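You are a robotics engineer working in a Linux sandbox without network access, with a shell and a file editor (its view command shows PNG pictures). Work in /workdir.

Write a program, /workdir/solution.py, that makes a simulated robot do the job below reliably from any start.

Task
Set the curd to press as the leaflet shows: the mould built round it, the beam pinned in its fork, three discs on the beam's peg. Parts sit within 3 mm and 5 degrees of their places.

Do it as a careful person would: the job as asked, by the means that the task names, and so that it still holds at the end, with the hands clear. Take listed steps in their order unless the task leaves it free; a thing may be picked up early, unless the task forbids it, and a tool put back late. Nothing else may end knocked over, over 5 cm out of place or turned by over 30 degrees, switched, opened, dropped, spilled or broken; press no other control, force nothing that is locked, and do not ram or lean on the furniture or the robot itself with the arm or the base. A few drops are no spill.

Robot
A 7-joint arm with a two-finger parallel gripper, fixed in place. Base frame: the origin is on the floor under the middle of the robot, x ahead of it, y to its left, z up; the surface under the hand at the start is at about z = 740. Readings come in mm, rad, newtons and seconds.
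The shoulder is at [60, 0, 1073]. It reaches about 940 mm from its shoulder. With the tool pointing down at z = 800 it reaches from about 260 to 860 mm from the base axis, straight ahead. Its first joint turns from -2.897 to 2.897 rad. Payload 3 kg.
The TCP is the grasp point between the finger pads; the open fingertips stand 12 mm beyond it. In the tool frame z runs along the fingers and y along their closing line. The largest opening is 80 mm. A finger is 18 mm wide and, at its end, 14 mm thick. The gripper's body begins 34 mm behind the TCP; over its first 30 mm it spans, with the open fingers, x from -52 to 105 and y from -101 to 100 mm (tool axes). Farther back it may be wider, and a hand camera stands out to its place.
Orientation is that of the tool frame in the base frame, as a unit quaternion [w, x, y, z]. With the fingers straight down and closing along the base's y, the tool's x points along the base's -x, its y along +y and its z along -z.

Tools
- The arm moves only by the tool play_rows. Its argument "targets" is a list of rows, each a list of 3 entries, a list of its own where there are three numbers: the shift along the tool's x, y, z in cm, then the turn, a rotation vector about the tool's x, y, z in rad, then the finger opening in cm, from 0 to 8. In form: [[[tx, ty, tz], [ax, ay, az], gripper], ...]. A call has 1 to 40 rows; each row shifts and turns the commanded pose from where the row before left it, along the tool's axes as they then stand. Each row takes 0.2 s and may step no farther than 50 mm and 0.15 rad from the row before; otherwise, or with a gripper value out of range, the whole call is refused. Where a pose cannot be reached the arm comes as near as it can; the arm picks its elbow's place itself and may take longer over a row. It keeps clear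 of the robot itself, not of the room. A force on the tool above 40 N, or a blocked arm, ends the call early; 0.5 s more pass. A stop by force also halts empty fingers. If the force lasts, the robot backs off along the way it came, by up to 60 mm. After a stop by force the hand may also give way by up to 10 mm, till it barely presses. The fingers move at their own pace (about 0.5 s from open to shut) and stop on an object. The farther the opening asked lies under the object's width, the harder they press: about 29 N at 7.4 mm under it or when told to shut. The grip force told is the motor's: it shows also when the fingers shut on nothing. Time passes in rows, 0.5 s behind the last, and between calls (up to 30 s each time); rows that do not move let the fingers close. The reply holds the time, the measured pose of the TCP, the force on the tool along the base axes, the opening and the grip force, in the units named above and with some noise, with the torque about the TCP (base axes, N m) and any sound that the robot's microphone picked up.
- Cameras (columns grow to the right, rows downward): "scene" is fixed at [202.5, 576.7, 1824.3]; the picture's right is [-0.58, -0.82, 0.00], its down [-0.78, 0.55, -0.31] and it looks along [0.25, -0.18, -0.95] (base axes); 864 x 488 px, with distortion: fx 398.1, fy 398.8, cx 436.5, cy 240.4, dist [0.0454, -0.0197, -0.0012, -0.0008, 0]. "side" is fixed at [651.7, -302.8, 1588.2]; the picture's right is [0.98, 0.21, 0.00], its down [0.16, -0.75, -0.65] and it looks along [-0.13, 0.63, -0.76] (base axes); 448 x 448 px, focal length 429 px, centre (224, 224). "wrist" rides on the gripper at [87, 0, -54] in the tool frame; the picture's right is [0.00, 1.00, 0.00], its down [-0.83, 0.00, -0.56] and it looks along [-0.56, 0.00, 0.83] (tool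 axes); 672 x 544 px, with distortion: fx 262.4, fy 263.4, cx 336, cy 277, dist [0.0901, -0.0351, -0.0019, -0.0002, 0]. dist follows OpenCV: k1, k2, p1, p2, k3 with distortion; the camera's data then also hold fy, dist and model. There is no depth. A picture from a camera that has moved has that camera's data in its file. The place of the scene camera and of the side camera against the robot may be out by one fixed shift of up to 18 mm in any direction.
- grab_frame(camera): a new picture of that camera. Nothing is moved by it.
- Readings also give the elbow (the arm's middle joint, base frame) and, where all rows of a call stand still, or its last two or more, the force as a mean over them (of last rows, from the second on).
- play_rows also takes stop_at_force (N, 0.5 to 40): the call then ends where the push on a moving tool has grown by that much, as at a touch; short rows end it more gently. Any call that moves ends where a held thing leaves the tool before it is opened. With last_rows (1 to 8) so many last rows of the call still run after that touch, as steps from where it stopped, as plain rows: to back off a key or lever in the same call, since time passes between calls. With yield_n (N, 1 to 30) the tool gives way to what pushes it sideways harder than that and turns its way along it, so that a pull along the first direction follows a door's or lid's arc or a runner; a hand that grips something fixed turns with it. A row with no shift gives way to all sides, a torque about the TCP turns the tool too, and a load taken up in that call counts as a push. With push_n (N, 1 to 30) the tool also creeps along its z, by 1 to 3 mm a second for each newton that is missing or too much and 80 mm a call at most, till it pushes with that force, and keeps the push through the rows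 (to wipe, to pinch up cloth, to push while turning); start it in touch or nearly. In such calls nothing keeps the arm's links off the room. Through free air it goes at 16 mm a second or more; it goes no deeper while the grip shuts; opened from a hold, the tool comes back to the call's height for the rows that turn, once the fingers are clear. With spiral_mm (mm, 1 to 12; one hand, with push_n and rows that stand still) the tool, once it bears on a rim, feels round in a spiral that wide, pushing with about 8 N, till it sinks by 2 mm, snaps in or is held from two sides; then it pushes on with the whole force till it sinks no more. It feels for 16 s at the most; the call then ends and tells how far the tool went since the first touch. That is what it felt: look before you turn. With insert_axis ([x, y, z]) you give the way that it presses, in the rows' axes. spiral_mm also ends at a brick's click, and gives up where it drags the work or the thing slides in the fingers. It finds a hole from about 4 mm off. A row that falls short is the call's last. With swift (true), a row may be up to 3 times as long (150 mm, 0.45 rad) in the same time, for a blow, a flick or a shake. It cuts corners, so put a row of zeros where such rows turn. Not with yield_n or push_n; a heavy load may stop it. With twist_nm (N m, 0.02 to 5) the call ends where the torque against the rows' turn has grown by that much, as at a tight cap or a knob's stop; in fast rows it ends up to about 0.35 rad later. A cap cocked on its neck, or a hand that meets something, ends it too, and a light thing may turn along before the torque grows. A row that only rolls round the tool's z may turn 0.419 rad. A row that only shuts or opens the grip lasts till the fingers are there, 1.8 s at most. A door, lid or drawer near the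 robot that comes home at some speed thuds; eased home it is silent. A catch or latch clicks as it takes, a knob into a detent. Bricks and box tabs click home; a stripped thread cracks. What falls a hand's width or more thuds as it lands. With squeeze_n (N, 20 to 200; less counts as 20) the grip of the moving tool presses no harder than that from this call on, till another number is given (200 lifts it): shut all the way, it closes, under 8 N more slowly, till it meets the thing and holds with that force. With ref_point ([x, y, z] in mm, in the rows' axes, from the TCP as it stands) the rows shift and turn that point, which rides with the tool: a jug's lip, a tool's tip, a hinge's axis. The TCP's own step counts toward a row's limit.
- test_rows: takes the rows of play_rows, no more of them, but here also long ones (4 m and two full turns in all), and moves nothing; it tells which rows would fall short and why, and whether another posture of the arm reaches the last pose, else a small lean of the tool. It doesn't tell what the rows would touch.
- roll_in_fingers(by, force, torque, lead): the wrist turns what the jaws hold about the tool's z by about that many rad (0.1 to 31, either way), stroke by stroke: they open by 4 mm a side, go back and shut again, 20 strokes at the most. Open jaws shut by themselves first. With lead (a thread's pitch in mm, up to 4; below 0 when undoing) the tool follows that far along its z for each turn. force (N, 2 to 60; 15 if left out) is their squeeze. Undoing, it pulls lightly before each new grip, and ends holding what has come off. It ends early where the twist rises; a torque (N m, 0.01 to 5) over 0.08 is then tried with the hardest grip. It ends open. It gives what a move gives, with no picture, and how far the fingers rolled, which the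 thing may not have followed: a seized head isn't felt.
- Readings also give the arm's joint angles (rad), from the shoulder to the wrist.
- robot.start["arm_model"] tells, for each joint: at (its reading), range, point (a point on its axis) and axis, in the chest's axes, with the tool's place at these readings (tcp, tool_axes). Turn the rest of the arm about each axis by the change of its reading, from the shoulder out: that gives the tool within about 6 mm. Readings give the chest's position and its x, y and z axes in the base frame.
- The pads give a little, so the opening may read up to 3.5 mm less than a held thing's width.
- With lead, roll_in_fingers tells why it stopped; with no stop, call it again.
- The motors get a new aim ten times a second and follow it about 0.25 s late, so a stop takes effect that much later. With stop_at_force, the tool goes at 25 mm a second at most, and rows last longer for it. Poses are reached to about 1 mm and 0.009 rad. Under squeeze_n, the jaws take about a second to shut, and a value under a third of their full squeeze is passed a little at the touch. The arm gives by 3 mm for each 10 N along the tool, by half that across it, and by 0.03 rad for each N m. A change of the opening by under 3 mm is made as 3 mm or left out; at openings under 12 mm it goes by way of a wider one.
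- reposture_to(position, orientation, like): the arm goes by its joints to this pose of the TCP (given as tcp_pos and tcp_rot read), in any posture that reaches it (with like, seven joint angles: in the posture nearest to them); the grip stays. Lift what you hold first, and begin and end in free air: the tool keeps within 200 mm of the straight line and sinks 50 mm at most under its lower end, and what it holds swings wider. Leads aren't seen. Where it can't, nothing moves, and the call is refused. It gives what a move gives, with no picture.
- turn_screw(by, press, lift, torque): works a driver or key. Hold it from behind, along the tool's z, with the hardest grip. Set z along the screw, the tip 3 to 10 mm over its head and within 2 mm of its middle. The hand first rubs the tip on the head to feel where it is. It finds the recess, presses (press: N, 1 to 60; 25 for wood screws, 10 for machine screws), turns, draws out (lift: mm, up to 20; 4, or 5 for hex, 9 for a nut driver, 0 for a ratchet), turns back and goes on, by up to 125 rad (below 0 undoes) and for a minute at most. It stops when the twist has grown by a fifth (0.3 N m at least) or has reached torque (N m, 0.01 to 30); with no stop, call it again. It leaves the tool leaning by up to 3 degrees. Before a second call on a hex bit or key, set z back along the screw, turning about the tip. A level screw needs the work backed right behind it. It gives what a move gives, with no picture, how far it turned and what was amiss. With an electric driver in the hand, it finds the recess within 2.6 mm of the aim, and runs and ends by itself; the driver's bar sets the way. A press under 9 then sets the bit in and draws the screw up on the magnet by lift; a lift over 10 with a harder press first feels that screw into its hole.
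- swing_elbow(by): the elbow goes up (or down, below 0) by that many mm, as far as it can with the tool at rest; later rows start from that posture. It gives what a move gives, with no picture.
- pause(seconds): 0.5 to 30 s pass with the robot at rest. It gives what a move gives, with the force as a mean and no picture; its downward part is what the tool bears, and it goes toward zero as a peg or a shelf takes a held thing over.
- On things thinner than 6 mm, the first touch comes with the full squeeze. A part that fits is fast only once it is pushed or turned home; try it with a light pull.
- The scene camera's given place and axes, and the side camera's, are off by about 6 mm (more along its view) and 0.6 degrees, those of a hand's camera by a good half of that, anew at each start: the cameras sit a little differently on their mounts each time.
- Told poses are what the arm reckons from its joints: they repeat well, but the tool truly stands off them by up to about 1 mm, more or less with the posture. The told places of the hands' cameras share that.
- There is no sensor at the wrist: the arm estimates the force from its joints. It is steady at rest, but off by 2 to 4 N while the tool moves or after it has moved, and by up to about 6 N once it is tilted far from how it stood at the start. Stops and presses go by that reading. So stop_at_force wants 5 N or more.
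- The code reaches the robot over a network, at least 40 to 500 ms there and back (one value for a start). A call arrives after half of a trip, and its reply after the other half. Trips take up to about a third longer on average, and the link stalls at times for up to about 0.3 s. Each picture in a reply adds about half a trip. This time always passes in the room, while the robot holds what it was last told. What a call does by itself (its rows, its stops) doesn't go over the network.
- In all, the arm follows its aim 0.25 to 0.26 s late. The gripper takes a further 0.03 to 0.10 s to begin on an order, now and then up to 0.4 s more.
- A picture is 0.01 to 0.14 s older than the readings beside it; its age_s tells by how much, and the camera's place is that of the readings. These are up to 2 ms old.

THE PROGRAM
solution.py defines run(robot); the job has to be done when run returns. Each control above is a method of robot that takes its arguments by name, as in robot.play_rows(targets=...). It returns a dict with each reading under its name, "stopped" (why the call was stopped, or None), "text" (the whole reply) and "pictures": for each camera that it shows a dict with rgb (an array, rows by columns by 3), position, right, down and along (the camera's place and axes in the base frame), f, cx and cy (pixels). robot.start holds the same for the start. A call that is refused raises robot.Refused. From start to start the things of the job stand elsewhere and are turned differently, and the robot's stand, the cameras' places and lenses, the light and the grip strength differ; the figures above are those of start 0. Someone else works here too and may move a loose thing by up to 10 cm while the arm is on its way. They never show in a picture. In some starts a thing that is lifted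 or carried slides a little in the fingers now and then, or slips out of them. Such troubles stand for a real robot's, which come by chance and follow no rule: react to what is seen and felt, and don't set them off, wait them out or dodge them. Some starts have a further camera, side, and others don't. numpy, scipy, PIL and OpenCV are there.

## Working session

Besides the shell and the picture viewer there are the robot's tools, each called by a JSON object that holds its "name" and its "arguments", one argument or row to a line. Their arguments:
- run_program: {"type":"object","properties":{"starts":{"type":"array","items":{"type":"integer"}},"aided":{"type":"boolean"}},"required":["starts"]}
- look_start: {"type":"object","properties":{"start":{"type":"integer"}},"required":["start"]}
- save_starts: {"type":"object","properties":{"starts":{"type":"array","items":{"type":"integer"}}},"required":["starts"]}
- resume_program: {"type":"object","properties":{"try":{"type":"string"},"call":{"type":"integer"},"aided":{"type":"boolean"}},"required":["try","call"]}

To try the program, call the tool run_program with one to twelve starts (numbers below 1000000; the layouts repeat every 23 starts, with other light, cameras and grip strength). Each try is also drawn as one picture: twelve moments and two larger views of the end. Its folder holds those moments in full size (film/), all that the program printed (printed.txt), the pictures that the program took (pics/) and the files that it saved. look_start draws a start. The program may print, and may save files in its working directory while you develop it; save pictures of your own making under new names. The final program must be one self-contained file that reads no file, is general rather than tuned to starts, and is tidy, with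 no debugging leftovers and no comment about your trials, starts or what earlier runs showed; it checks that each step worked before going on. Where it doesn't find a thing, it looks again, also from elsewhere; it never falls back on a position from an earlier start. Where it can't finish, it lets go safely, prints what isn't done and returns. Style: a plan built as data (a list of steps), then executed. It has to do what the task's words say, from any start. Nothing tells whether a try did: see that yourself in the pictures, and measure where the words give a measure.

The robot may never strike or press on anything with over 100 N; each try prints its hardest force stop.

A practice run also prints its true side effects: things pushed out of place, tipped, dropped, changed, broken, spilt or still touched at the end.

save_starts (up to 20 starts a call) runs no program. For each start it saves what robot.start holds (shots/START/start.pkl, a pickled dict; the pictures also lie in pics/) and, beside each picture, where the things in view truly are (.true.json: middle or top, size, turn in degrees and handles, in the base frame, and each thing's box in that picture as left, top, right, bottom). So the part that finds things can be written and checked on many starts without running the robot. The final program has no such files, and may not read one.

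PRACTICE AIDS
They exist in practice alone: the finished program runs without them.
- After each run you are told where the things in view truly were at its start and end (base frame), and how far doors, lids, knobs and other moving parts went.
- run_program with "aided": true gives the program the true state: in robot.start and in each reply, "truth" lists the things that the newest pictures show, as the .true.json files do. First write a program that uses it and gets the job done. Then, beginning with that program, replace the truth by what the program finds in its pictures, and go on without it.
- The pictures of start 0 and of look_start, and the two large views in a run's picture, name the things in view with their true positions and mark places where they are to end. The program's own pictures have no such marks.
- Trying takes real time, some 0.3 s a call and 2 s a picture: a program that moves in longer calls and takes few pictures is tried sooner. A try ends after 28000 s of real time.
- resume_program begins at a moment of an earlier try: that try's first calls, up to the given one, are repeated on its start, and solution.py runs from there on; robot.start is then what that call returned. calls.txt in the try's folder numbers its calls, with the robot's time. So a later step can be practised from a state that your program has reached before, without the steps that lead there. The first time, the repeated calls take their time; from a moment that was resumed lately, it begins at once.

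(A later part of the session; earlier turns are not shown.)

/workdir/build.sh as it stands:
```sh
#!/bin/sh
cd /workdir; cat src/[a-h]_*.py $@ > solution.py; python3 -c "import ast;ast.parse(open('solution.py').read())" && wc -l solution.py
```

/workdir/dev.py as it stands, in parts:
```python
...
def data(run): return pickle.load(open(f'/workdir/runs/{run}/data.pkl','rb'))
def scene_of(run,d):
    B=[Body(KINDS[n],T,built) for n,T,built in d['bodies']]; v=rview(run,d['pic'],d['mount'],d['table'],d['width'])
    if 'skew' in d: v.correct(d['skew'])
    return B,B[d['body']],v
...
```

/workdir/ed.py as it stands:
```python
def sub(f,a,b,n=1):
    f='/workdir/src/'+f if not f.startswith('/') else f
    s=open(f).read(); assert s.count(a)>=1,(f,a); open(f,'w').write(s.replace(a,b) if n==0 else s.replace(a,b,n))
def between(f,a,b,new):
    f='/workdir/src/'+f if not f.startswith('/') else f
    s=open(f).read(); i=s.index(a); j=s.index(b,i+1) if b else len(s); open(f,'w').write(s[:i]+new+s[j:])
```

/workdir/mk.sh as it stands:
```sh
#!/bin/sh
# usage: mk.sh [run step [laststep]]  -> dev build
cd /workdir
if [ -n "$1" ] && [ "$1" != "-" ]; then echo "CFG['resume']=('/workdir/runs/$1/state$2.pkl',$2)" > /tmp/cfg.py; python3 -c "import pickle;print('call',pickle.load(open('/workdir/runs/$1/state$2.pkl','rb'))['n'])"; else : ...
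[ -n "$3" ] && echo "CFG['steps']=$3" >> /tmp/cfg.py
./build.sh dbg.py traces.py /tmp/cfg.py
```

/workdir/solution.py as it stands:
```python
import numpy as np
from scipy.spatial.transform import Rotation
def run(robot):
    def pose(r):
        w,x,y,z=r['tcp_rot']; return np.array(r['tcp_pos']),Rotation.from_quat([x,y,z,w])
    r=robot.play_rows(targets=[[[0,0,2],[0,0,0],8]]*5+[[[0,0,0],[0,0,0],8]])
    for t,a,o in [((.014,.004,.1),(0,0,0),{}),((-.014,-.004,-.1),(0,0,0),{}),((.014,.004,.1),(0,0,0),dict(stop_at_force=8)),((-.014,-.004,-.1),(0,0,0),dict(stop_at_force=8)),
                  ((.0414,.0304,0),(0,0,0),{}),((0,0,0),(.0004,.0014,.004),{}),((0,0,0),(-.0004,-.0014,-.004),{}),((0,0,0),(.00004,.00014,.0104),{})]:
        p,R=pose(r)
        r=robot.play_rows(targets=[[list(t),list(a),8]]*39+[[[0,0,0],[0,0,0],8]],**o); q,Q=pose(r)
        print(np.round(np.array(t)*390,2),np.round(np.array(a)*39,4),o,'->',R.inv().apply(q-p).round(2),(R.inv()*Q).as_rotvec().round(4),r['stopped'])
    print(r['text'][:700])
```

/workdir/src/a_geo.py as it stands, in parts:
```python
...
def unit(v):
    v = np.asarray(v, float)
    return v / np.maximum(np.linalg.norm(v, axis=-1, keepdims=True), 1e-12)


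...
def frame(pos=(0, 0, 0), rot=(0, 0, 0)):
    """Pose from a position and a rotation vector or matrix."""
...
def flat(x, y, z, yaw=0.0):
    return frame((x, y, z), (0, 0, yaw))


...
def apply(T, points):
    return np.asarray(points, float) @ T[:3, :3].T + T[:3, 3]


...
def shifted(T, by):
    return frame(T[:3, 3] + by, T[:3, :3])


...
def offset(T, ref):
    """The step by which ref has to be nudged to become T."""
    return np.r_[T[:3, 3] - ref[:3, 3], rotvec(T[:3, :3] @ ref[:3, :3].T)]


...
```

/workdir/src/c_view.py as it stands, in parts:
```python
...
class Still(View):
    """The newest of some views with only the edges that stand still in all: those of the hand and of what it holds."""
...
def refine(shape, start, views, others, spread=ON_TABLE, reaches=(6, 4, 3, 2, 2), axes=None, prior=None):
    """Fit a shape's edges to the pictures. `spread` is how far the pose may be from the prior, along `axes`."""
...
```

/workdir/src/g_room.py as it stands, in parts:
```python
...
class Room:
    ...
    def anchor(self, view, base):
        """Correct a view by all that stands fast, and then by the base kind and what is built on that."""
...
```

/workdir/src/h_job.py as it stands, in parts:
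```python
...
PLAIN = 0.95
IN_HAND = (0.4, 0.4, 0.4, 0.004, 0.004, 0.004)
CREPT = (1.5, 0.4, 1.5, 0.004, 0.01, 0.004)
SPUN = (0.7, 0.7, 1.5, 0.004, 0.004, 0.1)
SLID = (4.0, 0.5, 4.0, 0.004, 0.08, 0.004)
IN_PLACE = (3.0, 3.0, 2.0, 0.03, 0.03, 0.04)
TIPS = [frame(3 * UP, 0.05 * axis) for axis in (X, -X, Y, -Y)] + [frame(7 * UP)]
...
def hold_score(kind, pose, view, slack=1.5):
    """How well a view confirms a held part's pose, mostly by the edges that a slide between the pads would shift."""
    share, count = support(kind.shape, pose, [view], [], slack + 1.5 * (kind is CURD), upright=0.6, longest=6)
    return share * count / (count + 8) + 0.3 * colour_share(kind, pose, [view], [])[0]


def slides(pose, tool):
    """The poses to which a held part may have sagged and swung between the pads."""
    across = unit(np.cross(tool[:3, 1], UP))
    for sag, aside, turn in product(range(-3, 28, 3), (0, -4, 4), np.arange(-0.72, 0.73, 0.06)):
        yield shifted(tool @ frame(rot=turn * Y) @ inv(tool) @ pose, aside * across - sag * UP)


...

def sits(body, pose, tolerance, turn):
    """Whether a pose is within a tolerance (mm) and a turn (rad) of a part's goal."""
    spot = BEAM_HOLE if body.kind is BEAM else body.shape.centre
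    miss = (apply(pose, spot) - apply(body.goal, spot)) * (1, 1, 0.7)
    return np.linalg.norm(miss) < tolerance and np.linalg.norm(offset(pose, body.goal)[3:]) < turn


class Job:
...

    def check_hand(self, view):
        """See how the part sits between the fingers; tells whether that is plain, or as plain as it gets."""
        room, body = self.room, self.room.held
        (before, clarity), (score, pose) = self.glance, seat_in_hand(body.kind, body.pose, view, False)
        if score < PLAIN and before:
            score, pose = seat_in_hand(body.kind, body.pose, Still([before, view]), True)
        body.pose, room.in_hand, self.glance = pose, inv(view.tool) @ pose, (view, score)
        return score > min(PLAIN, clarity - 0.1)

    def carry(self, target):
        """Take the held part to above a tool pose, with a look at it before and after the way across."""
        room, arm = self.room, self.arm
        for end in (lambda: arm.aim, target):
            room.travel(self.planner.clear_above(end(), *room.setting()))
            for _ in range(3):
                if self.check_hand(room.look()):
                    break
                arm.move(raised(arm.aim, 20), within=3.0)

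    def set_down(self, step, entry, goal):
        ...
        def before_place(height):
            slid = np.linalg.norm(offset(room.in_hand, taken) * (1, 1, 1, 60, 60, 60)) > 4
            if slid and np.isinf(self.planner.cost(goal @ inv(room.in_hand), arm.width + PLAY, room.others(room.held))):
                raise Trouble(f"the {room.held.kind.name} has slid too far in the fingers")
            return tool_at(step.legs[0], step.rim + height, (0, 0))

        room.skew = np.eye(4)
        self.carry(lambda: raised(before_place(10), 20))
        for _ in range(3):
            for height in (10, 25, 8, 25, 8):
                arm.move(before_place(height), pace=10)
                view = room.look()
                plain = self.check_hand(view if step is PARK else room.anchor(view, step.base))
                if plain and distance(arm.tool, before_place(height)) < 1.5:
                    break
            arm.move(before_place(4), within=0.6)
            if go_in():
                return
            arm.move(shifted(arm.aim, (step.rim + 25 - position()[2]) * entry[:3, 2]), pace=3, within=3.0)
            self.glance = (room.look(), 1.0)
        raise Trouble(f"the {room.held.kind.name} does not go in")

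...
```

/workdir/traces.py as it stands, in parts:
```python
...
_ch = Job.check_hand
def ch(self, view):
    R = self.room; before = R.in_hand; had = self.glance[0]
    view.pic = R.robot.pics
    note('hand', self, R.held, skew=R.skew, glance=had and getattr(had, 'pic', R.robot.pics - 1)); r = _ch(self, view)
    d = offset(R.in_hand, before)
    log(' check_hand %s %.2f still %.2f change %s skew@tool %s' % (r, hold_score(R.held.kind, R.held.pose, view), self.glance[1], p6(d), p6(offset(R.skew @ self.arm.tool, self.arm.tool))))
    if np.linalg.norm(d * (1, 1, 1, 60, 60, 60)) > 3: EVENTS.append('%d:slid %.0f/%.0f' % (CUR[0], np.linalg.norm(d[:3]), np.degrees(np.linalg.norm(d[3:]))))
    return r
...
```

```bash
cd /workdir; cat > /tmp/e.py <<'E'
from ed import *
between('h_job.py','def slides(pose, tool):','def sits(','''def slid(pose, tool, sag, turn=0.0, aside=0.0):
    """The pose of a held part when it has sagged, swung and shifted between the pads."""
    return shifted(tool @ frame(rot=turn * Y) @ inv(tool) @ pose, aside * unit(np.cross(tool[:3, 1], UP)) - sag * UP)


def near_fits(kind, pose, view):
    """Fits of a held part that has crept a little, or spun about its round handle."""
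    def fit(start, spread, axes=view.tool, prior=None):
        return refine(kind.shape, start, [view], [], spread, (4, 3, 2, 2), axes, prior)

    fits = [fit(shifted(pose, by * view.pose[:3, 1]), CREPT, prior=pose) for by in (-3.6, -2.4, -1.2, 0, 1.2, 2.4)]
    fits += [fit(slid(pose, view.tool, sag), CREPT) for sag in (2, 4, 6, 8)]
    fits += [fit(slid(pose, view.tool, *way), SWUNG) for way in product((0, 3), (-0.1, -0.05, 0.05, 0.1))]
    if kind is LID:
        fits += [fit(pose @ flat(0, 0, -sag, spin), SPUN, pose) for sag in (0, 3, 6) for spin in SPINS]
    return fits


def far_fits(kind, pose, view):
    """Fits of a held part that has slid a long way."""
    starts = [slid(pose, view.tool, *way) for way in product(range(-3, 28, 3), 2 * SPINS[:, None] + (0, 0.06), (0, -4, 4))]
    starts = sorted(starts, key=lambda T: -hold_score(kind, T, view, 4))[:12]
    return [refine(kind.shape, T, [view], [], SLID, axes=view.tool) for T in starts]


def seat_in_hand(kind, pose, view, searches, plain):
    """(score, pose) of a held part, searched for until its score is plain. The less it has moved, the likelier."""
    def worth(fit):
        shift = apply(fit - pose, kind.shape.centre)
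        moved = np.hypot(np.linalg.norm(shift[:2]), max(shift[2], -0.4 * shift[2]))
        moved += 40 * np.linalg.norm(offset(fit, pose)[3:])
        return hold_score(kind, fit, view) - min(0.025 * moved, 0.12 + 0.005 * moved)

    best = refine(kind.shape, pose, [view], [], IN_HAND, (3, 2, 2), view.tool)
    for search in searches:
        if hold_score(kind, best, view) < plain:
            best = max([best] + search(kind, pose, view), key=worth)
    return hold_score(kind, best, view), best


''')
sub('h_job.py','product(range(-3, 28, 3), 2 * SPINS[:, None] + (0, 0.06), (0, -4, 4))]','product(range(-3, 28, 3), TURNS, (0, -4, 4))]')
sub('h_job.py','for spin in SPINS]','for spin in TURNS[6:-6]]')
sub('h_job.py','SPUN = ','SWUNG = (1.5, 0.4, 1.5, 0.004, 0.03, 0.004)\nSPUN = ')
sub('h_job.py','IN_PLACE = ','TURNS = np.linspace(-0.72, 0.72, 25)\nIN_PLACE = ')
between('h_job.py','    def check_hand(self, view):','    def carry(','''    def check_hand(self, view, plain=PLAIN):
        """See how the part sits between the fingers; tells whether that is plain, or as plain as it gets."""
        room, body, (before, clarity) = self.room, self.room.held, self.glance
        score, pose = seat_in_hand(body.kind, body.pose, view, [near_fits], plain)
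        if score < plain and before:
            score, pose = seat_in_hand(body.kind, body.pose, Still([before, view]), [near_fits, far_fits], plain)
        body.pose, room.in_hand, self.glance = pose, inv(view.tool) @ pose, (view, score)
        return score > min(plain, clarity - 0.1)

''')
sub('h_job.py','''        for _ in range(3):
            for height in (10, 25, 8, 25, 8):''','''        for enough in (PLAIN, np.inf, np.inf):
            for height in (10, 25, 8, 25, 8):''')
sub('h_job.py','''room.anchor(view, step.base))
                if plain''','''room.anchor(view, step.base), enough)
                if plain''')
sub('h_job.py','''            slid = np.linalg.norm(offset(room.in_hand, taken) * (1, 1, 1, 60, 60, 60)) > 4
            if slid and''','''            moved = np.linalg.norm(offset(room.in_hand, taken) * (1, 1, 1, 60, 60, 60)) > 4
            if moved and''')
sub('/workdir/traces.py','def ch(self, view):','def ch(self, view, *a):')
sub('/workdir/traces.py','r = _ch(self, view)','r = _ch(self, view, *a)')
sub('/workdir/dbg.py','max=800','max=1300')
E
PYTHONPATH=. python3 /tmp/e.py; cat > /tmp/v.py <<'E'
from dev import *
run='024_start41'; D=[d for d in data(run) if d['what']=='hand' and d['step'] in (1,5,6)]
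for k in range(len(D)):
    d=D[k]; B,b,v=scene_of(run,d); t0=time.time(); 
    s,P=seat_in_hand(b.kind,b.pose,v,[near_fits,far_fits],PLAIN)
    print(k,b.kind.name,'%.2f'%s,(offset(inv(v.tool)@P,d['in_hand'])*(1,1,1,57,57,57)).round(1),'%.1f'%(time.time()-t0))
E
./py /tmp/v.py
```

```text
0 drain board 0.95 [ 0.5 -0.  -0.5 -0.1  0.1 -0.1] 3.8
1 drain board 0.90 [-2.2  0.  -1.1  0.  -0.2 -0.2] 3.8
2 drain board 0.97 [-1.1  0.1 -0.7 -0.1  0.4  0. ] 0.2
3 drain board 0.97 [-1.2  0.1 -0.6 -0.1  0.4  0. ] 0.2
4 drain board 1.06 [ 0.   0.1  0.  -0.1  0.1  0.1] 0.0
5 drain board 1.21 [-0.7  0.3  1.9 -0.1 -2.9  0. ] 0.2
6 long board 1.08 [ 0.1 -0.   0.  -0.   0.  -0. ] 0.0
7 long board 1.11 [-0.4  0.1  5.5  0.  -0.3  0. ] 0.1
8 long board 1.12 [-0.6  0.1  4.3  0.  -0.2  0. ] 0.1
9 long board 1.11 [-1.1  0.1  3.4  0.   0.1  0. ] 0.1
10 long board 1.11 [-0.5  0.   2.1  0.   0.2 -0. ] 0.1
11 long board 1.07 [-0.6 -0.   1.7 -0.   0.   0. ] 0.1
12 long board 1.14 [0.1 0.1 0.1 0.  0.  0. ] 0.0
13 long board 1.11 [ 0.3  0.   4.8 -0.   0.2 -0. ] 0.1
14 long board 0.96 [-0.2  0.   1.1  0.   0.   0. ] 0.1
15 long board 1.11 [-0.7  0.1  2.5  0.   0.1  0. ] 0.1
16 long board 1.10 [-0.8  0.1  2.5  0.   0.1  0. ] 0.1
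17 long board 0.97 [0.4 0.1 6.8 0.  0.  0. ] 0.1
18 long board 1.11 [ 0. -0. -0. -0. -0.  0.] 0.0
```

```bash
cd /workdir; ./mk.sh; ./py -c "
import solution; print('ok')"
```

```text
2218 solution.py
ok
```

{"name": "run_program", "arguments": {
  "starts": [34,45,46,50,60,61,62,65,66,51,56,64],
  "aided": true
}}

```text
start 34: the program ran to its end; ended at 987 s after 478 calls; force stops 0; side effects: none; picture: runs/026_start34/film.png
truly, at the start (base frame, mm): whey beaker middle [669.0, 87.0, 762.0], turned 34.0 degrees; drain board middle [333.0, 773.0, 752.0], turned 12.0 degrees; short mould board middle [129.0, 675.0, 779.0], turned 33.0 degrees; short mould board middle [109.0, 707.0, 779.0], turned 33.0 degrees; curd bundle middle [501.0, 617.0, 762.0], turned -145.0 degrees; long mould board middle [88.0, 739.0, 776.0], turned 33.0 degrees; long mould board middle [68.0, 771.0, 776.0], turned 33.0 degrees; pressing board middle [597.0, 421.0, 755.0], turned 147.0 degrees; pressing peg middle [456.0, 406.0, 762.0], turned 166.0 degrees; press beam middle [263.0, 416.0, 774.0], turned -46.0 degrees; hinge pin middle [526.0, 141.0, 762.0], turned -57.0 degrees; iron disc middle [511.0, 368.0, 746.0], turned -124.0 degrees; iron disc middle [760.0, 378.0, 746.0], turned -132.0 degrees; iron disc middle [685.0, 319.0, 746.0], turned 45.0 degrees
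truly, at the end (base frame, mm): whey beaker middle [327.0, 433.0, 768.0], turned 79.0 degrees; drain board middle [384.0, 491.0, 808.0], turned -45.0 degrees; short mould board middle [427.0, 465.0, 835.0], turned 45.0 degrees; short mould board middle [357.0, 534.0, 835.0], turned 45.0 degrees; curd bundle middle [392.0, 500.0, 831.0], turned 135.0 degrees; long mould board middle [414.0, 523.0, 839.0], turned 135.0 degrees; long mould board middle [369.0, 477.0, 839.0], turned 135.0 degrees; pressing board middle [392.0, 500.0, 868.0], turned 135.0 degrees; pressing peg middle [392.0, 500.0, 891.0], turned 92.0 degrees; press beam middle [383.0, 509.0, 947.0], turned -45.0 degrees; hinge pin middle [275.0, 607.0, 925.0], turned -45.0 degrees; iron disc middle [483.0, 412.0, 951.0], turned -169.0 degrees; iron disc middle [482.0, 411.0, 963.0], turned -131.0 degrees; iron disc middle [482.0, 410.0, 939.0], turned 120.0 degrees; pin rest middle [509.0, 166.0, 752.0], turned -57.0 degrees; leaflet middle [726.0, 636.0, 873.0], turned -47.0 degrees
DONE ['8:slid 2/3']

start 45: the program ran to its end; ended at 1170 s after 523 calls; force stops 0; side effects: none; picture: runs/026_start45/film.png
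truly, at the start (base frame, mm): whey beaker middle [683.0, 196.0, 762.0], turned -118.0 degrees; drain board middle [266.0, 849.0, 752.0], turned -132.0 degrees; short mould board middle [256.0, 601.0, 779.0], turned 40.0 degrees; short mould board middle [231.0, 630.0, 779.0], turned 40.0 degrees; curd bundle middle [595.0, 350.0, 762.0], turned -98.0 degrees; long mould board middle [207.0, 660.0, 776.0], turned 40.0 degrees; long mould board middle [183.0, 689.0, 776.0], turned 40.0 degrees; pressing board middle [691.0, 486.0, 755.0], turned -13.0 degrees; pressing peg middle [492.0, 253.0, 761.0], turned 173.0 degrees; press beam middle [350.0, 337.0, 774.0], turned -44.0 degrees; hinge pin middle [765.0, 262.0, 762.0], turned -43.0 degrees; iron disc middle [584.0, 598.0, 746.0], turned 46.0 degrees; iron disc middle [542.0, 190.0, 746.0], turned 174.0 degrees; iron disc middle [618.0, 135.0, 746.0], turned -79.0 degrees; board rack middle [219.0, 645.0, 750.0], turned 40.0 degrees
truly, at the end (base frame, mm): whey beaker middle [433.0, 397.0, 768.0], turned -88.0 degrees; drain board middle [491.0, 455.0, 808.0], turned -45.0 degrees; short mould board middle [464.0, 498.0, 835.0], turned 45.0 degrees; short mould board middle [534.0, 428.0, 835.0], turned 45.0 degrees; curd bundle middle [498.0, 463.0, 831.0], turned -44.0 degrees; long mould board middle [522.0, 485.0, 839.0], turned 135.0 degrees; long mould board middle [476.0, 440.0, 839.0], turned 135.0 degrees; pressing board middle [499.0, 463.0, 868.0], turned -45.0 degrees; pressing peg middle [500.0, 463.0, 891.0], turned -172.0 degrees; press beam middle [488.0, 474.0, 947.0], turned -45.0 degrees; hinge pin middle [381.0, 571.0, 925.0], turned -45.0 degrees; iron disc middle [587.0, 375.0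, 963.0], turned -149.0 degrees; iron disc middle [587.0, 375.0, 951.0], turned -170.0 degrees; iron disc middle [588.0, 374.0, 939.0], turned -125.0 degrees; pin rest middle [743.0, 280.0, 752.0], turned -43.0 degrees; leaflet middle [825.0, 625.0, 873.0], turned -46.0 degrees
DONE ['1:the drain board is not where it was']

start 46: the program ran to its end; ended at 1037 s after 519 calls; force stops 0; side effects: none; picture: runs/026_start46/film.png
truly, at the start (base frame, mm): whey beaker middle [741.0, 32.0, 762.0], turned 118.0 degrees; drain board middle [441.0, 723.0, 752.0], turned -19.0 degrees; short mould board middle [319.0, 559.0, 779.0], turned 43.0 degrees; short mould board middle [293.0, 587.0, 779.0], turned 43.0 degrees; curd bundle middle [640.0, 294.0, 762.0], turned -175.0 degrees; long mould board middle [267.0, 614.0, 776.0], turned 43.0 degrees; long mould board middle [241.0, 642.0, 776.0], turned 43.0 degrees; pressing board middle [832.0, 282.0, 755.0], turned -144.0 degrees; pressing peg middle [634.0, 533.0, 761.0], turned 151.0 degrees; press beam middle [389.0, 357.0, 774.0], turned -52.0 degrees; hinge pin middle [757.0, 185.0, 762.0], turned -28.0 degrees; iron disc middle [731.0, 367.0, 746.0], turned -48.0 degrees; iron disc middle [614.0, 125.0, 746.0], turned -11.0 degrees; iron disc middle [551.0, 204.0, 746.0], turned 179.0 degrees; board rack middle [280.0, 600.0, 750.0], turned 43.0 degrees
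truly, at the end (base frame, mm): whey beaker middle [468.0, 362.0, 768.0], turned 164.0 degrees; drain board middle [525.0, 420.0, 808.0], turned -45.0 degrees; short mould board middle [499.0, 463.0, 835.0], turned 45.0 degrees; short mould board middle [568.0, 394.0, 835.0], turned 45.0 degrees; curd bundle middle [534.0, 428.0, 831.0], turned 135.0 degrees; long mould board middle [556.0, 452.0, 839.0], turned -45.0 degrees; long mould board middle [510.0, 406.0, 839.0], turned -45.0 degrees; pressing board middle [534.0, 429.0, 868.0], turned 135.0 degrees; pressing peg middle [534.0, 429.0, 891.0], turned 0.0 degrees; press beam middle [524.0, 439.0, 947.0], turned -45.0 degrees; hinge pin middle [416.0, 536.0, 925.0], turned -45.0 degrees; iron disc middle [622.0, 340.0, 963.0], turned 119.0 degrees; iron disc middle [623.0, 340.0, 951.0], turned 4.0 degrees; iron disc middle [623.0, 340.0, 939.0], turned -61.0 degrees; pin rest middle [729.0, 198.0, 752.0], turned -28.0 degrees; leaflet middle [901.0, 526.0, 873.0], turned -61.0 degrees
DONE ['5:slid 6/0', '7:slid 6/0', '10:slid 1/7', '13:slid 1/4']

start 50: the program ran to its end; ended at 1719 s after 591 calls; force stops 0; side effects: sk curd short0 on the floor; picture: runs/026_start50/film.png
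truly, at the start (base frame, mm): whey beaker middle [493.0, 314.0, 762.0], turned 50.0 degrees; drain board middle [247.0, 779.0, 752.0], turned 56.0 degrees; short mould board middle [150.0, 609.0, 779.0], turned 49.0 degrees; short mould board middle [121.0, 634.0, 779.0], turned 49.0 degrees; curd bundle middle [674.0, 418.0, 762.0], turned -105.0 degrees; long mould board middle [92.0, 659.0, 776.0], turned 49.0 degrees; long mould board middle [63.0, 684.0, 776.0], turned 49.0 degrees; pressing board middle [524.0, 138.0, 755.0], turned -153.0 degrees; pressing peg middle [606.0, 111.0, 761.0], turned -30.0 degrees; press beam middle [246.0, 370.0, 774.0], turned -45.0 degrees; hinge pin middle [593.0, 231.0, 762.0], turned -61.0 degrees; iron disc middle [706.0, 294.0, 746.0], turned 147.0 degrees; iron disc middle [577.0, 499.0, 746.0], turned -35.0 degrees; iron disc middle [550.0, 391.0, 746.0], turned -38.0 degrees
truly, at the end (base frame, mm): whey beaker middle [326.0, 433.0, 768.0], turned 80.0 degrees; drain board middle [385.0, 491.0, 808.0], turned -45.0 degrees; short mould board middle [84.0, 276.0, 4.0], turned 78.0 degrees; short mould board middle [358.0, 534.0, 835.0], turned 45.0 degrees; curd bundle middle [674.0, 418.0, 762.0], turned -105.0 degrees; long mould board middle [92.0, 659.0, 776.0], turned 49.0 degrees; long mould board middle [63.0, 684.0, 776.0], turned 49.0 degrees; pressing board middle [524.0, 138.0, 755.0], turned -153.0 degrees; pressing peg middle [606.0, 111.0, 761.0], turned -30.0 degrees; press beam middle [245.0, 369.0, 775.0], turned -44.0 degrees; hinge pin middle [593.0, 231.0, 762.0], turned -61.0 degrees; iron disc middle [706.0, 294.0, 746.0], turned 147.0 degrees; iron disc middle [577.0, 499.0, 746.0],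 turned -35.0 degrees; iron disc middle [550.0, 391.0, 746.0], turned -38.0 degrees; board rack middle [106.0, 647.0, 750.0], turned 49.0 degrees
STOPPED 3 the short board is not where it was ['3:it slipped out of the fingers', '3:the short board is not to be seen', '3:the short board is not where it was', '3:the short board is not where it was', '3:the short board is not where it was', '3:the short board is not to be seen', '3:the short board is not to be seen', '3:the short board is not to be seen', '3:the short board is not where it was', '3:the short board is not where it was']

start 60: the program ran to its end; ended at 1013 s after 434 calls; force stops 0; side effects: none; picture: runs/026_start60/film.png
truly, at the start (base frame, mm): whey beaker middle [681.0, 313.0, 762.0], turned 73.0 degrees; drain board middle [419.0, 729.0, 752.0], turned 154.0 degrees; short mould board middle [298.0, 546.0, 779.0], turned 56.0 degrees; short mould board middle [266.0, 567.0, 779.0], turned 56.0 degrees; curd bundle middle [702.0, 417.0, 762.0], turned 152.0 degrees; long mould board middle [235.0, 588.0, 776.0], turned 56.0 degrees; long mould board middle [203.0, 609.0, 776.0], turned 56.0 degrees; pressing board middle [665.0, 43.0, 755.0], turned 137.0 degrees; pressing peg middle [651.0, 567.0, 761.0], turned 105.0 degrees; press beam middle [390.0, 318.0, 774.0], turned -49.0 degrees; hinge pin middle [786.0, 175.0, 762.0], turned -73.0 degrees; iron disc middle [582.0, 256.0, 746.0], turned 19.0 degrees; iron disc middle [525.0, 150.0, 746.0], turned -32.0 degrees; iron disc middle [816.0, 71.0, 746.0], turned 77.0 degrees; board rack middle [250.0, 577.0, 750.0], turned 56.0 degrees
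truly, at the end (base frame, mm): whey beaker middle [468.0, 362.0, 768.0], turned 107.0 degrees; drain board middle [526.0, 420.0, 808.0], turned -45.0 degrees; short mould board middle [499.0, 463.0, 835.0], turned 45.0 degrees; short mould board middle [569.0, 393.0, 835.0], turned 45.0 degrees; curd bundle middle [534.0, 429.0, 831.0], turned 136.0 degrees; long mould board middle [557.0, 451.0, 839.0], turned -45.0 degrees; long mould board middle [512.0, 405.0, 839.0], turned -45.0 degrees; pressing board middle [534.0, 428.0, 868.0], turned 135.0 degrees; pressing peg middle [537.0, 637.0, 751.0], turned 83.0 degrees; press beam middle [390.0, 318.0, 774.0], turned -49.0 degrees; hinge pin middle [786.0, 175.0, 762.0], turned -73.0 degrees; iron disc middle [582.0, 256.0, 746.0], turned 19.0 degrees; iron disc middle [525.0, 150.0, 746.0], turned -32.0 degrees; iron disc middle [816.0, 71.0, 746.0], turned 77.0 degrees; board rack middle [250.0, 577.0, 750.0], turned 56.0 degrees
STOPPED 8 the arm does not reach its aim ['8:the pressing peg is not where it was', '8:there is no way to grip the pressing peg', '8:the arm does not reach its aim', '8:the arm does not reach its aim', '8:the arm does not reach its aim', '8:the arm does not reach its aim', '8:the arm does not reach its aim']

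start 61: the program ran to its end; ended at 1458 s after 683 calls; force stops 0; side effects: none; picture: runs/026_start61/film.png
truly, at the start (base frame, mm): whey beaker middle [630.0, 240.0, 762.0], turned 79.0 degrees; drain board middle [688.0, 426.0, 752.0], turned 148.0 degrees; short mould board middle [363.0, 506.0, 779.0], turned -14.0 degrees; short mould board middle [372.0, 543.0, 779.0], turned -14.0 degrees; curd bundle middle [525.0, -83.0, 762.0], turned -159.0 degrees; long mould board middle [382.0, 580.0, 776.0], turned -14.0 degrees; long mould board middle [391.0, 617.0, 776.0], turned -14.0 degrees; pressing board middle [456.0, -223.0, 755.0], turned -56.0 degrees; pressing peg middle [590.0, 75.0, 761.0], turned 134.0 degrees; press beam middle [306.0, 238.0, 774.0], turned -93.0 degrees; hinge pin middle [419.0, -125.0, 762.0], turned -92.0 degrees; iron disc middle [312.0, 5.0, 746.0], turned -104.0 degrees; iron disc middle [518.0, 70.0, 746.0], turned -103.0 degrees; iron disc middle [329.0, -176.0, 746.0], turned 62.0 degrees; pin rest middle [419.0, -95.0, 752.0], turned -92.0 degrees
truly, at the end (base frame, mm): whey beaker middle [387.0, 225.0, 768.0], turned 64.0 degrees; drain board middle [469.0, 225.0, 808.0], turned -90.0 degrees; short mould board middle [481.0, 176.0, 835.0], turned 0.0 degrees; short mould board middle [481.0, 274.0, 835.0], turned 0.0 degrees; curd bundle middle [481.0, 226.0, 831.0], turned -89.0 degrees; long mould board middle [513.0, 226.0, 839.0], turned 90.0 degrees; long mould board middle [449.0, 226.0, 839.0], turned 90.0 degrees; pressing board middle [481.0, 226.0, 868.0], turned -90.0 degrees; pressing peg middle [481.0, 226.0, 891.0], turned 164.0 degrees; press beam middle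 [480.0, 240.0, 947.0], turned -90.0 degrees; hinge pin middle [473.0, 385.0, 925.0], turned -90.0 degrees; iron disc middle [551.0, -132.0, 746.0], turned -102.0 degrees; iron disc middle [480.0, 100.0, 951.0], turned -29.0 degrees; iron disc middle [481.0, 100.0, 939.0], turned 107.0 degrees; pin rest middle [419.0, -95.0, 752.0], turned -92.0 degrees; leaflet middle [831.0, 85.0, 873.0], turned -80.0 degrees
STOPPED 13 the disc is not where it was ['5:slid 4/3', '5:slid 2/3', '13:unbuilt disc', '13:the disc is not where it was', '13:the disc is not where it was', '13:the disc is not where it was', '13:the disc is not where it was', '13:the disc is not where it was']

start 62: the program ran to its end; ended at 1153 s after 540 calls; force stops 0; side effects: none; picture: runs/026_start62/film.png
truly, at the start (base frame, mm): whey beaker middle [547.0, 224.0, 762.0], turned 50.0 degrees; drain board middle [399.0, 743.0, 752.0], turned -89.0 degrees; short mould board middle [243.0, 591.0, 779.0], turned 44.0 degrees; short mould board middle [216.0, 618.0, 779.0], turned 44.0 degrees; curd bundle middle [641.0, 510.0, 762.0], turned -95.0 degrees; long mould board middle [190.0, 646.0, 776.0], turned 44.0 degrees; long mould board middle [163.0, 673.0, 776.0], turned 44.0 degrees; pressing board middle [809.0, 318.0, 755.0], turned -56.0 degrees; pressing peg middle [574.0, 333.0, 751.0], turned -138.0 degrees; press beam middle [352.0, 371.0, 774.0], turned -42.0 degrees; hinge pin middle [749.0, 182.0, 762.0], turned -55.0 degrees; iron disc middle [687.0, 318.0, 746.0], turned -21.0 degrees; iron disc middle [708.0, 66.0, 746.0], turned -136.0 degrees; iron disc middle [601.0, 83.0, 746.0], turned -66.0 degrees
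truly, at the end (base frame, mm): whey beaker middle [432.0, 397.0, 768.0], turned 66.0 degrees; drain board middle [490.0, 456.0, 808.0], turned -45.0 degrees; short mould board middle [463.0, 499.0, 835.0], turned 45.0 degrees; short mould board middle [533.0, 429.0, 835.0], turned 45.0 degrees; curd bundle middle [498.0, 464.0, 831.0], turned -45.0 degrees; long mould board middle [521.0, 486.0, 839.0], turned 135.0 degrees; long mould board middle [475.0, 442.0, 839.0], turned 135.0 degrees; pressing board middle [498.0, 464.0, 868.0], turned -45.0 degrees; pressing peg middle [498.0, 464.0, 891.0], turned 41.0 degrees; press beam middle [488.0, 474.0, 947.0], turned -45.0 degrees; hinge pin middle [380.0, 571.0, 925.0], turned -45.0 degrees; iron disc middle [587.0, 376.0, 963.0], turned 6.0 degrees; iron disc middle [587.0, 376.0, 939.0], turned 134.0 degrees; iron disc middle [588.0, 376.0, 951.0], turned -48.0 degrees; pin rest middle [730.0, 205.0, 752.0], turned -55.0 degrees; leaflet middle [831.0, 601.0, 873.0], turned -51.0 degrees
DONE ['1:slid 3/2', '8:slid 1/3', '13:it slipped out of the fingers']

start 65: the program ran to its end; ended at 1060 s after 499 calls; force stops 0; side effects: none; picture: runs/026_start65/film.png
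truly, at the start (base frame, mm): whey beaker middle [691.0, 211.0, 762.0], turned -98.0 degrees; drain board middle [704.0, 504.0, 752.0], turned -15.0 degrees; short mould board middle [479.0, 481.0, 779.0], turned 1.0 degrees; short mould board middle [478.0, 519.0, 779.0], turned 1.0 degrees; curd bundle middle [676.0, 31.0, 762.0], turned 88.0 degrees; long mould board middle [478.0, 557.0, 776.0], turned 1.0 degrees; long mould board middle [478.0, 595.0, 776.0], turned 1.0 degrees; pressing board middle [638.0, -146.0, 755.0], turned 139.0 degrees; pressing peg middle [383.0, -248.0, 761.0], turned 34.0 degrees; press beam middle [359.0, 168.0, 774.0], turned -91.0 degrees; hinge pin middle [514.0, -142.0, 762.0], turned -102.0 degrees; iron disc middle [432.0, 17.0, 746.0], turned 102.0 degrees; iron disc middle [471.0, -287.0, 746.0], turned 78.0 degrees; iron disc middle [381.0, -85.0, 746.0], turned 146.0 degrees
truly, at the end (base frame, mm): whey beaker middle [436.0, 175.0, 768.0], turned -98.0 degrees; drain board middle [519.0, 175.0, 808.0], turned -90.0 degrees; short mould board middle [530.0, 223.0, 835.0], turned 0.0 degrees; short mould board middle [530.0, 125.0, 835.0], turned 0.0 degrees; curd bundle middle [531.0, 175.0, 831.0], turned 90.0 degrees; long mould board middle [563.0, 174.0, 839.0], turned 90.0 degrees; long mould board middle [499.0, 174.0, 839.0], turned 90.0 degrees; pressing board middle [531.0, 174.0, 868.0], turned 90.0 degrees; pressing peg middle [531.0, 174.0, 891.0], turned 93.0 degrees; press beam middle [530.0, 190.0, 947.0], turned -90.0 degrees; hinge pin middle [523.0, 335.0, 925.0], turned -90.0 degrees; iron disc middle [531.0, 51.0, 963.0], turned 102.0 degrees; iron disc middle [530.0, 51.0, 939.0], turned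 135.0 degrees; iron disc middle [530.0, 50.0, 951.0], turned 165.0 degrees; pin rest middle [519.0, -113.0, 752.0], turned -101.0 degrees; leaflet middle [868.0, 56.0, 873.0], turned -93.0 degrees
DONE ['1:slid 4/3']

start 66: the program ran to its end; ended at 1010 s after 491 calls; force stops 0; side effects: none; picture: runs/026_start66/film.png
truly, at the start (base frame, mm): whey beaker middle [570.0, 341.0, 762.0], turned 131.0 degrees; drain board middle [326.0, 786.0, 752.0], turned 43.0 degrees; short mould board middle [175.0, 604.0, 779.0], turned 45.0 degrees; short mould board middle [148.0, 630.0, 779.0], turned 45.0 degrees; curd bundle middle [775.0, 375.0, 762.0], turned -27.0 degrees; long mould board middle [121.0, 657.0, 776.0], turned 45.0 degrees; long mould board middle [94.0, 684.0, 776.0], turned 45.0 degrees; pressing board middle [647.0, 434.0, 755.0], turned -134.0 degrees; pressing peg middle [641.0, 534.0, 761.0], turned 77.0 degrees; press beam middle [276.0, 420.0, 774.0], turned -46.0 degrees; hinge pin middle [648.0, 238.0, 762.0], turned -84.0 degrees; iron disc middle [497.0, 287.0, 746.0], turned -143.0 degrees; iron disc middle [697.0, 94.0, 746.0], turned -150.0 degrees; iron disc middle [584.0, 142.0, 746.0], turned 171.0 degrees; pin rest middle [644.0, 267.0, 752.0], turned -84.0 degrees
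truly, at the end (base frame, mm): whey beaker middle [397.0, 432.0, 768.0], turned 164.0 degrees; drain board middle [456.0, 491.0, 808.0], turned -45.0 degrees; short mould board middle [498.0, 464.0, 835.0], turned 45.0 degrees; short mould board middle [429.0, 534.0, 835.0], turned 45.0 degrees; curd bundle middle [463.0, 498.0, 831.0], turned 135.0 degrees; long mould board middle [486.0, 522.0, 839.0], turned 135.0 degrees; long mould board middle [441.0, 476.0, 839.0], turned 135.0 degrees; pressing board middle [464.0, 499.0, 868.0], turned -45.0 degrees; pressing peg middle [464.0, 499.0, 891.0], turned 61.0 degrees; press beam middle [454.0, 509.0, 947.0], turned -45.0 degrees; hinge pin middle [345.0, 607.0, 925.0], turned -45.0 degrees; iron disc middle [552.0, 410.0, 963.0], turned -128.0 degrees; iron disc middle [552.0, 410.0, 939.0], turned 135.0 degrees; iron disc middle [553.0, 411.0, 951.0], turned -159.0 degrees; pin rest middle [644.0, 267.0, 752.0], turned -84.0 degrees
DONE ['2:slid 3/3', '4:the curd is not where it was']

start 51: the program ran to its end; ended at 1232 s after 542 calls; force stops 0; side effects: none; picture: runs/026_start51/film.png
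truly, at the start (base frame, mm): whey beaker middle [703.0, 408.0, 762.0], turned -59.0 degrees; drain board middle [384.0, 748.0, 752.0], turned -15.0 degrees; short mould board middle [267.0, 587.0, 779.0], turned 44.0 degrees; short mould board middle [241.0, 615.0, 779.0], turned 44.0 degrees; curd bundle middle [805.0, 314.0, 762.0], turned -78.0 degrees; long mould board middle [214.0, 642.0, 776.0], turned 44.0 degrees; long mould board middle [188.0, 669.0, 776.0], turned 44.0 degrees; pressing board middle [741.0, 527.0, 755.0], turned 163.0 degrees; pressing peg middle [795.0, 167.0, 761.0], turned -77.0 degrees; press beam middle [417.0, 380.0, 774.0], turned -38.0 degrees; hinge pin middle [731.0, 247.0, 762.0], turned -45.0 degrees; iron disc middle [562.0, 610.0, 746.0], turned 112.0 degrees; iron disc middle [609.0, 321.0, 746.0], turned 102.0 degrees; iron disc middle [650.0, 139.0, 746.0], turned 107.0 degrees; board rack middle [228.0, 628.0, 750.0], turned 44.0 degrees
truly, at the end (base frame, mm): whey beaker middle [468.0, 433.0, 768.0], turned -26.0 degrees; drain board middle [526.0, 491.0, 808.0], turned -45.0 degrees; short mould board middle [500.0, 533.0, 835.0], turned 45.0 degrees; short mould board middle [569.0, 464.0, 835.0], turned 45.0 degrees; curd bundle middle [534.0, 499.0, 831.0], turned 135.0 degrees; long mould board middle [557.0, 521.0, 839.0], turned 135.0 degrees; long mould board middle [511.0, 476.0, 839.0], turned 135.0 degrees; pressing board middle [534.0, 498.0, 868.0], turned 135.0 degrees; pressing peg middle [534.0, 498.0, 891.0], turned -47.0 degrees; press beam middle [524.0, 509.0, 947.0], turned -45.0 degrees; hinge pin middle [416.0, 607.0, 925.0], turned -45.0 degrees; iron disc middle [623.0, 410.0,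 963.0], turned 97.0 degrees; iron disc middle [623.0, 411.0, 951.0], turned 72.0 degrees; iron disc middle [622.0, 410.0, 939.0], turned 47.0 degrees; pin rest middle [708.0, 267.0, 752.0], turned -45.0 degrees; leaflet middle [889.0, 634.0, 873.0], turned -49.0 degrees
DONE []

start 56: the program ran to its end; ended at 1405 s after 480 calls; force stops 0; side effects: none; picture: runs/026_start56/film.png
truly, at the start (base frame, mm): whey beaker middle [592.0, 489.0, 762.0], turned 1.0 degrees; drain board middle [316.0, 849.0, 752.0], turned -172.0 degrees; short mould board middle [161.0, 705.0, 779.0], turned 36.0 degrees; short mould board middle [138.0, 736.0, 779.0], turned 36.0 degrees; curd bundle middle [484.0, 743.0, 762.0], turned -106.0 degrees; long mould board middle [116.0, 766.0, 776.0], turned 36.0 degrees; long mould board middle [93.0, 797.0, 776.0], turned 36.0 degrees; pressing board middle [600.0, 633.0, 755.0], turned -141.0 degrees; pressing peg middle [662.0, 531.0, 761.0], turned -39.0 degrees; press beam middle [320.0, 475.0, 774.0], turned -37.0 degrees; hinge pin middle [698.0, 307.0, 762.0], turned -35.0 degrees; iron disc middle [471.0, 323.0, 746.0], turned -122.0 degrees; iron disc middle [570.0, 240.0, 746.0], turned -165.0 degrees; iron disc middle [681.0, 178.0, 746.0], turned 115.0 degrees
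truly, at the end (base frame, mm): whey beaker middle [398.0, 504.0, 768.0], turned 28.0 degrees; drain board middle [456.0, 561.0, 808.0], turned -45.0 degrees; short mould board middle [429.0, 603.0, 835.0], turned 45.0 degrees; short mould board middle [499.0, 535.0, 835.0], turned 45.0 degrees; curd bundle middle [534.0, 719.0, 765.0], turned -137.0 degrees; long mould board middle [116.0, 766.0, 776.0], turned 36.0 degrees; long mould board middle [93.0, 797.0, 776.0], turned 36.0 degrees; pressing board middle [808.0, 231.0, 755.0], turned 151.0 degrees; pressing peg middle [662.0, 531.0, 761.0], turned -39.0 degrees; press beam middle [320.0, 475.0, 774.0], turned -37.0 degrees; hinge pin middle [698.0, 307.0, 762.0], turned -35.0 degrees; iron disc middle [471.0, 323.0, 746.0], turned -122.0 degrees; iron disc middle [570.0, 240.0, 746.0], turned -165.0 degrees; iron disc middle [681.0, 178.0, 746.0], turned 115.0 degrees; leaflet middle [750.0, 793.0, 873.0], turned -50.0 degrees; board rack middle [127.0, 751.0, 750.0], turned 36.0 degrees
STOPPED 4 there is no way to grip the curd ['-1:there is no way to grip the curd', '-1:there is no way to grip the curd', '-1:there is no way to grip the curd', '-1:there is no way to grip the curd', '-1:it slipped out of the fingers', '0:the beaker is not where it was', '4:there is no way to grip the curd', '4:there is no way to grip the curd', '4:there is no way to grip the curd', '4:there is no way to grip the curd', '4:there is no way to grip the curd', '4:there is no way to grip the curd']

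start 64: the program ran to its end; ended at 1277 s after 642 calls; force stops 0; side effects: none; picture: runs/026_start64/film.png
truly, at the start (base frame, mm): whey beaker middle [563.0, 599.0, 762.0], turned -165.0 degrees; drain board middle [320.0, 759.0, 752.0], turned -52.0 degrees; short mould board middle [200.0, 643.0, 779.0], turned 50.0 degrees; short mould board middle [171.0, 667.0, 779.0], turned 50.0 degrees; curd bundle middle [581.0, 366.0, 762.0], turned 11.0 degrees; long mould board middle [141.0, 691.0, 776.0], turned 50.0 degrees; long mould board middle [112.0, 715.0, 776.0], turned 50.0 degrees; pressing board middle [749.0, 114.0, 755.0], turned -176.0 degrees; pressing peg middle [802.0, 336.0, 761.0], turned -149.0 degrees; press beam middle [340.0, 409.0, 774.0], turned -48.0 degrees; hinge pin middle [660.0, 236.0, 762.0], turned -27.0 degrees; iron disc middle [469.0, 248.0, 746.0], turned -42.0 degrees; iron disc middle [544.0, 196.0, 746.0], turned -47.0 degrees; iron disc middle [605.0, 117.0, 746.0], turned -37.0 degrees
truly, at the end (base frame, mm): whey beaker middle [397.0, 433.0, 768.0], turned 177.0 degrees; drain board middle [456.0, 490.0, 808.0], turned -45.0 degrees; short mould board middle [429.0, 533.0, 835.0], turned 45.0 degrees; short mould board middle [498.0, 464.0, 835.0], turned 45.0 degrees; curd bundle middle [464.0, 499.0, 831.0], turned 135.0 degrees; long mould board middle [486.0, 521.0, 839.0], turned 135.0 degrees; long mould board middle [441.0, 476.0, 839.0], turned 135.0 degrees; pressing board middle [464.0, 499.0, 868.0], turned 135.0 degrees; pressing peg middle [464.0, 500.0, 891.0], turned -134.0 degrees; press beam middle [453.0, 510.0, 947.0], turned -45.0 degrees; hinge pin middle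 [345.0, 607.0, 925.0], turned -45.0 degrees; iron disc middle [553.0, 411.0, 963.0], turned -55.0 degrees; iron disc middle [553.0, 411.0, 939.0], turned -77.0 degrees; iron disc middle [552.0, 411.0, 951.0], turned -8.0 degrees; pin rest middle [632.0, 248.0, 752.0], turned -27.0 degrees; leaflet middle [687.0, 701.0, 873.0], turned -43.0 degrees
DONE ['9:slid 20/12', '9:unbuilt beam', '13:unbuilt disc', '13:the disc is not where it was']
```

```bash
cd /workdir; ls; wc -l src/*; cat lg.sh; ls runs | tail -30
```

```text
base.py
build.sh
cam.py
collect.py
cstat.py
dbg.py
dev.py
ed.py
hset.py
leaf.py
lg.sh
log.txt
meas.pkl
meas.py
meas2.pkl
meas2.py
mk.sh
mont.py
pics
py
runs
shots
solution.py
src
start0
t_find.py
t_map.py
t_plan.py
t_seq.py
t_state.py
t_stops.py
tr.py
traces.py
v
   237 src/a_geo.py
   125 src/b_parts.py
   273 src/c_view.py
   276 src/d_find.py
   185 src/e_arm.py
   252 src/f_plan.py
   219 src/g_room.py
   518 src/h_job.py
  2085 total
#!/bin/sh
# lg.sh run fromstep tostep [raw]
f=/workdir/runs/$1/log.txt
sed -n "/^STEP $2 /,/^STEP $3 /p" $f | if [ -z "$4" ]; then grep -v '^   #' | grep -v '>measure\|>set_down\|>let_go\|>inspect\|clamp' | awk '/feel False/{n++; if(n<=3||n%10==0)print; next}{n=0;print}'; else sed "s/{'stop_at_force': \([0-9]*\)[.0]*}/S\1/; s/stopped in row/stop/"; fi | cut -c1-${W:-150}
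023_start12
023_start13
023_start5
023_start6
023_start9
024_start10
024_start24
024_start25
024_start26
024_start30
024_start31
024_start34
024_start40
024_start41
024_start44
024_start45
024_start5
025_start0
026_start34
026_start45
026_start46
026_start50
026_start51
026_start56
026_start60
026_start61
026_start62
026_start64
026_start65
026_start66
```

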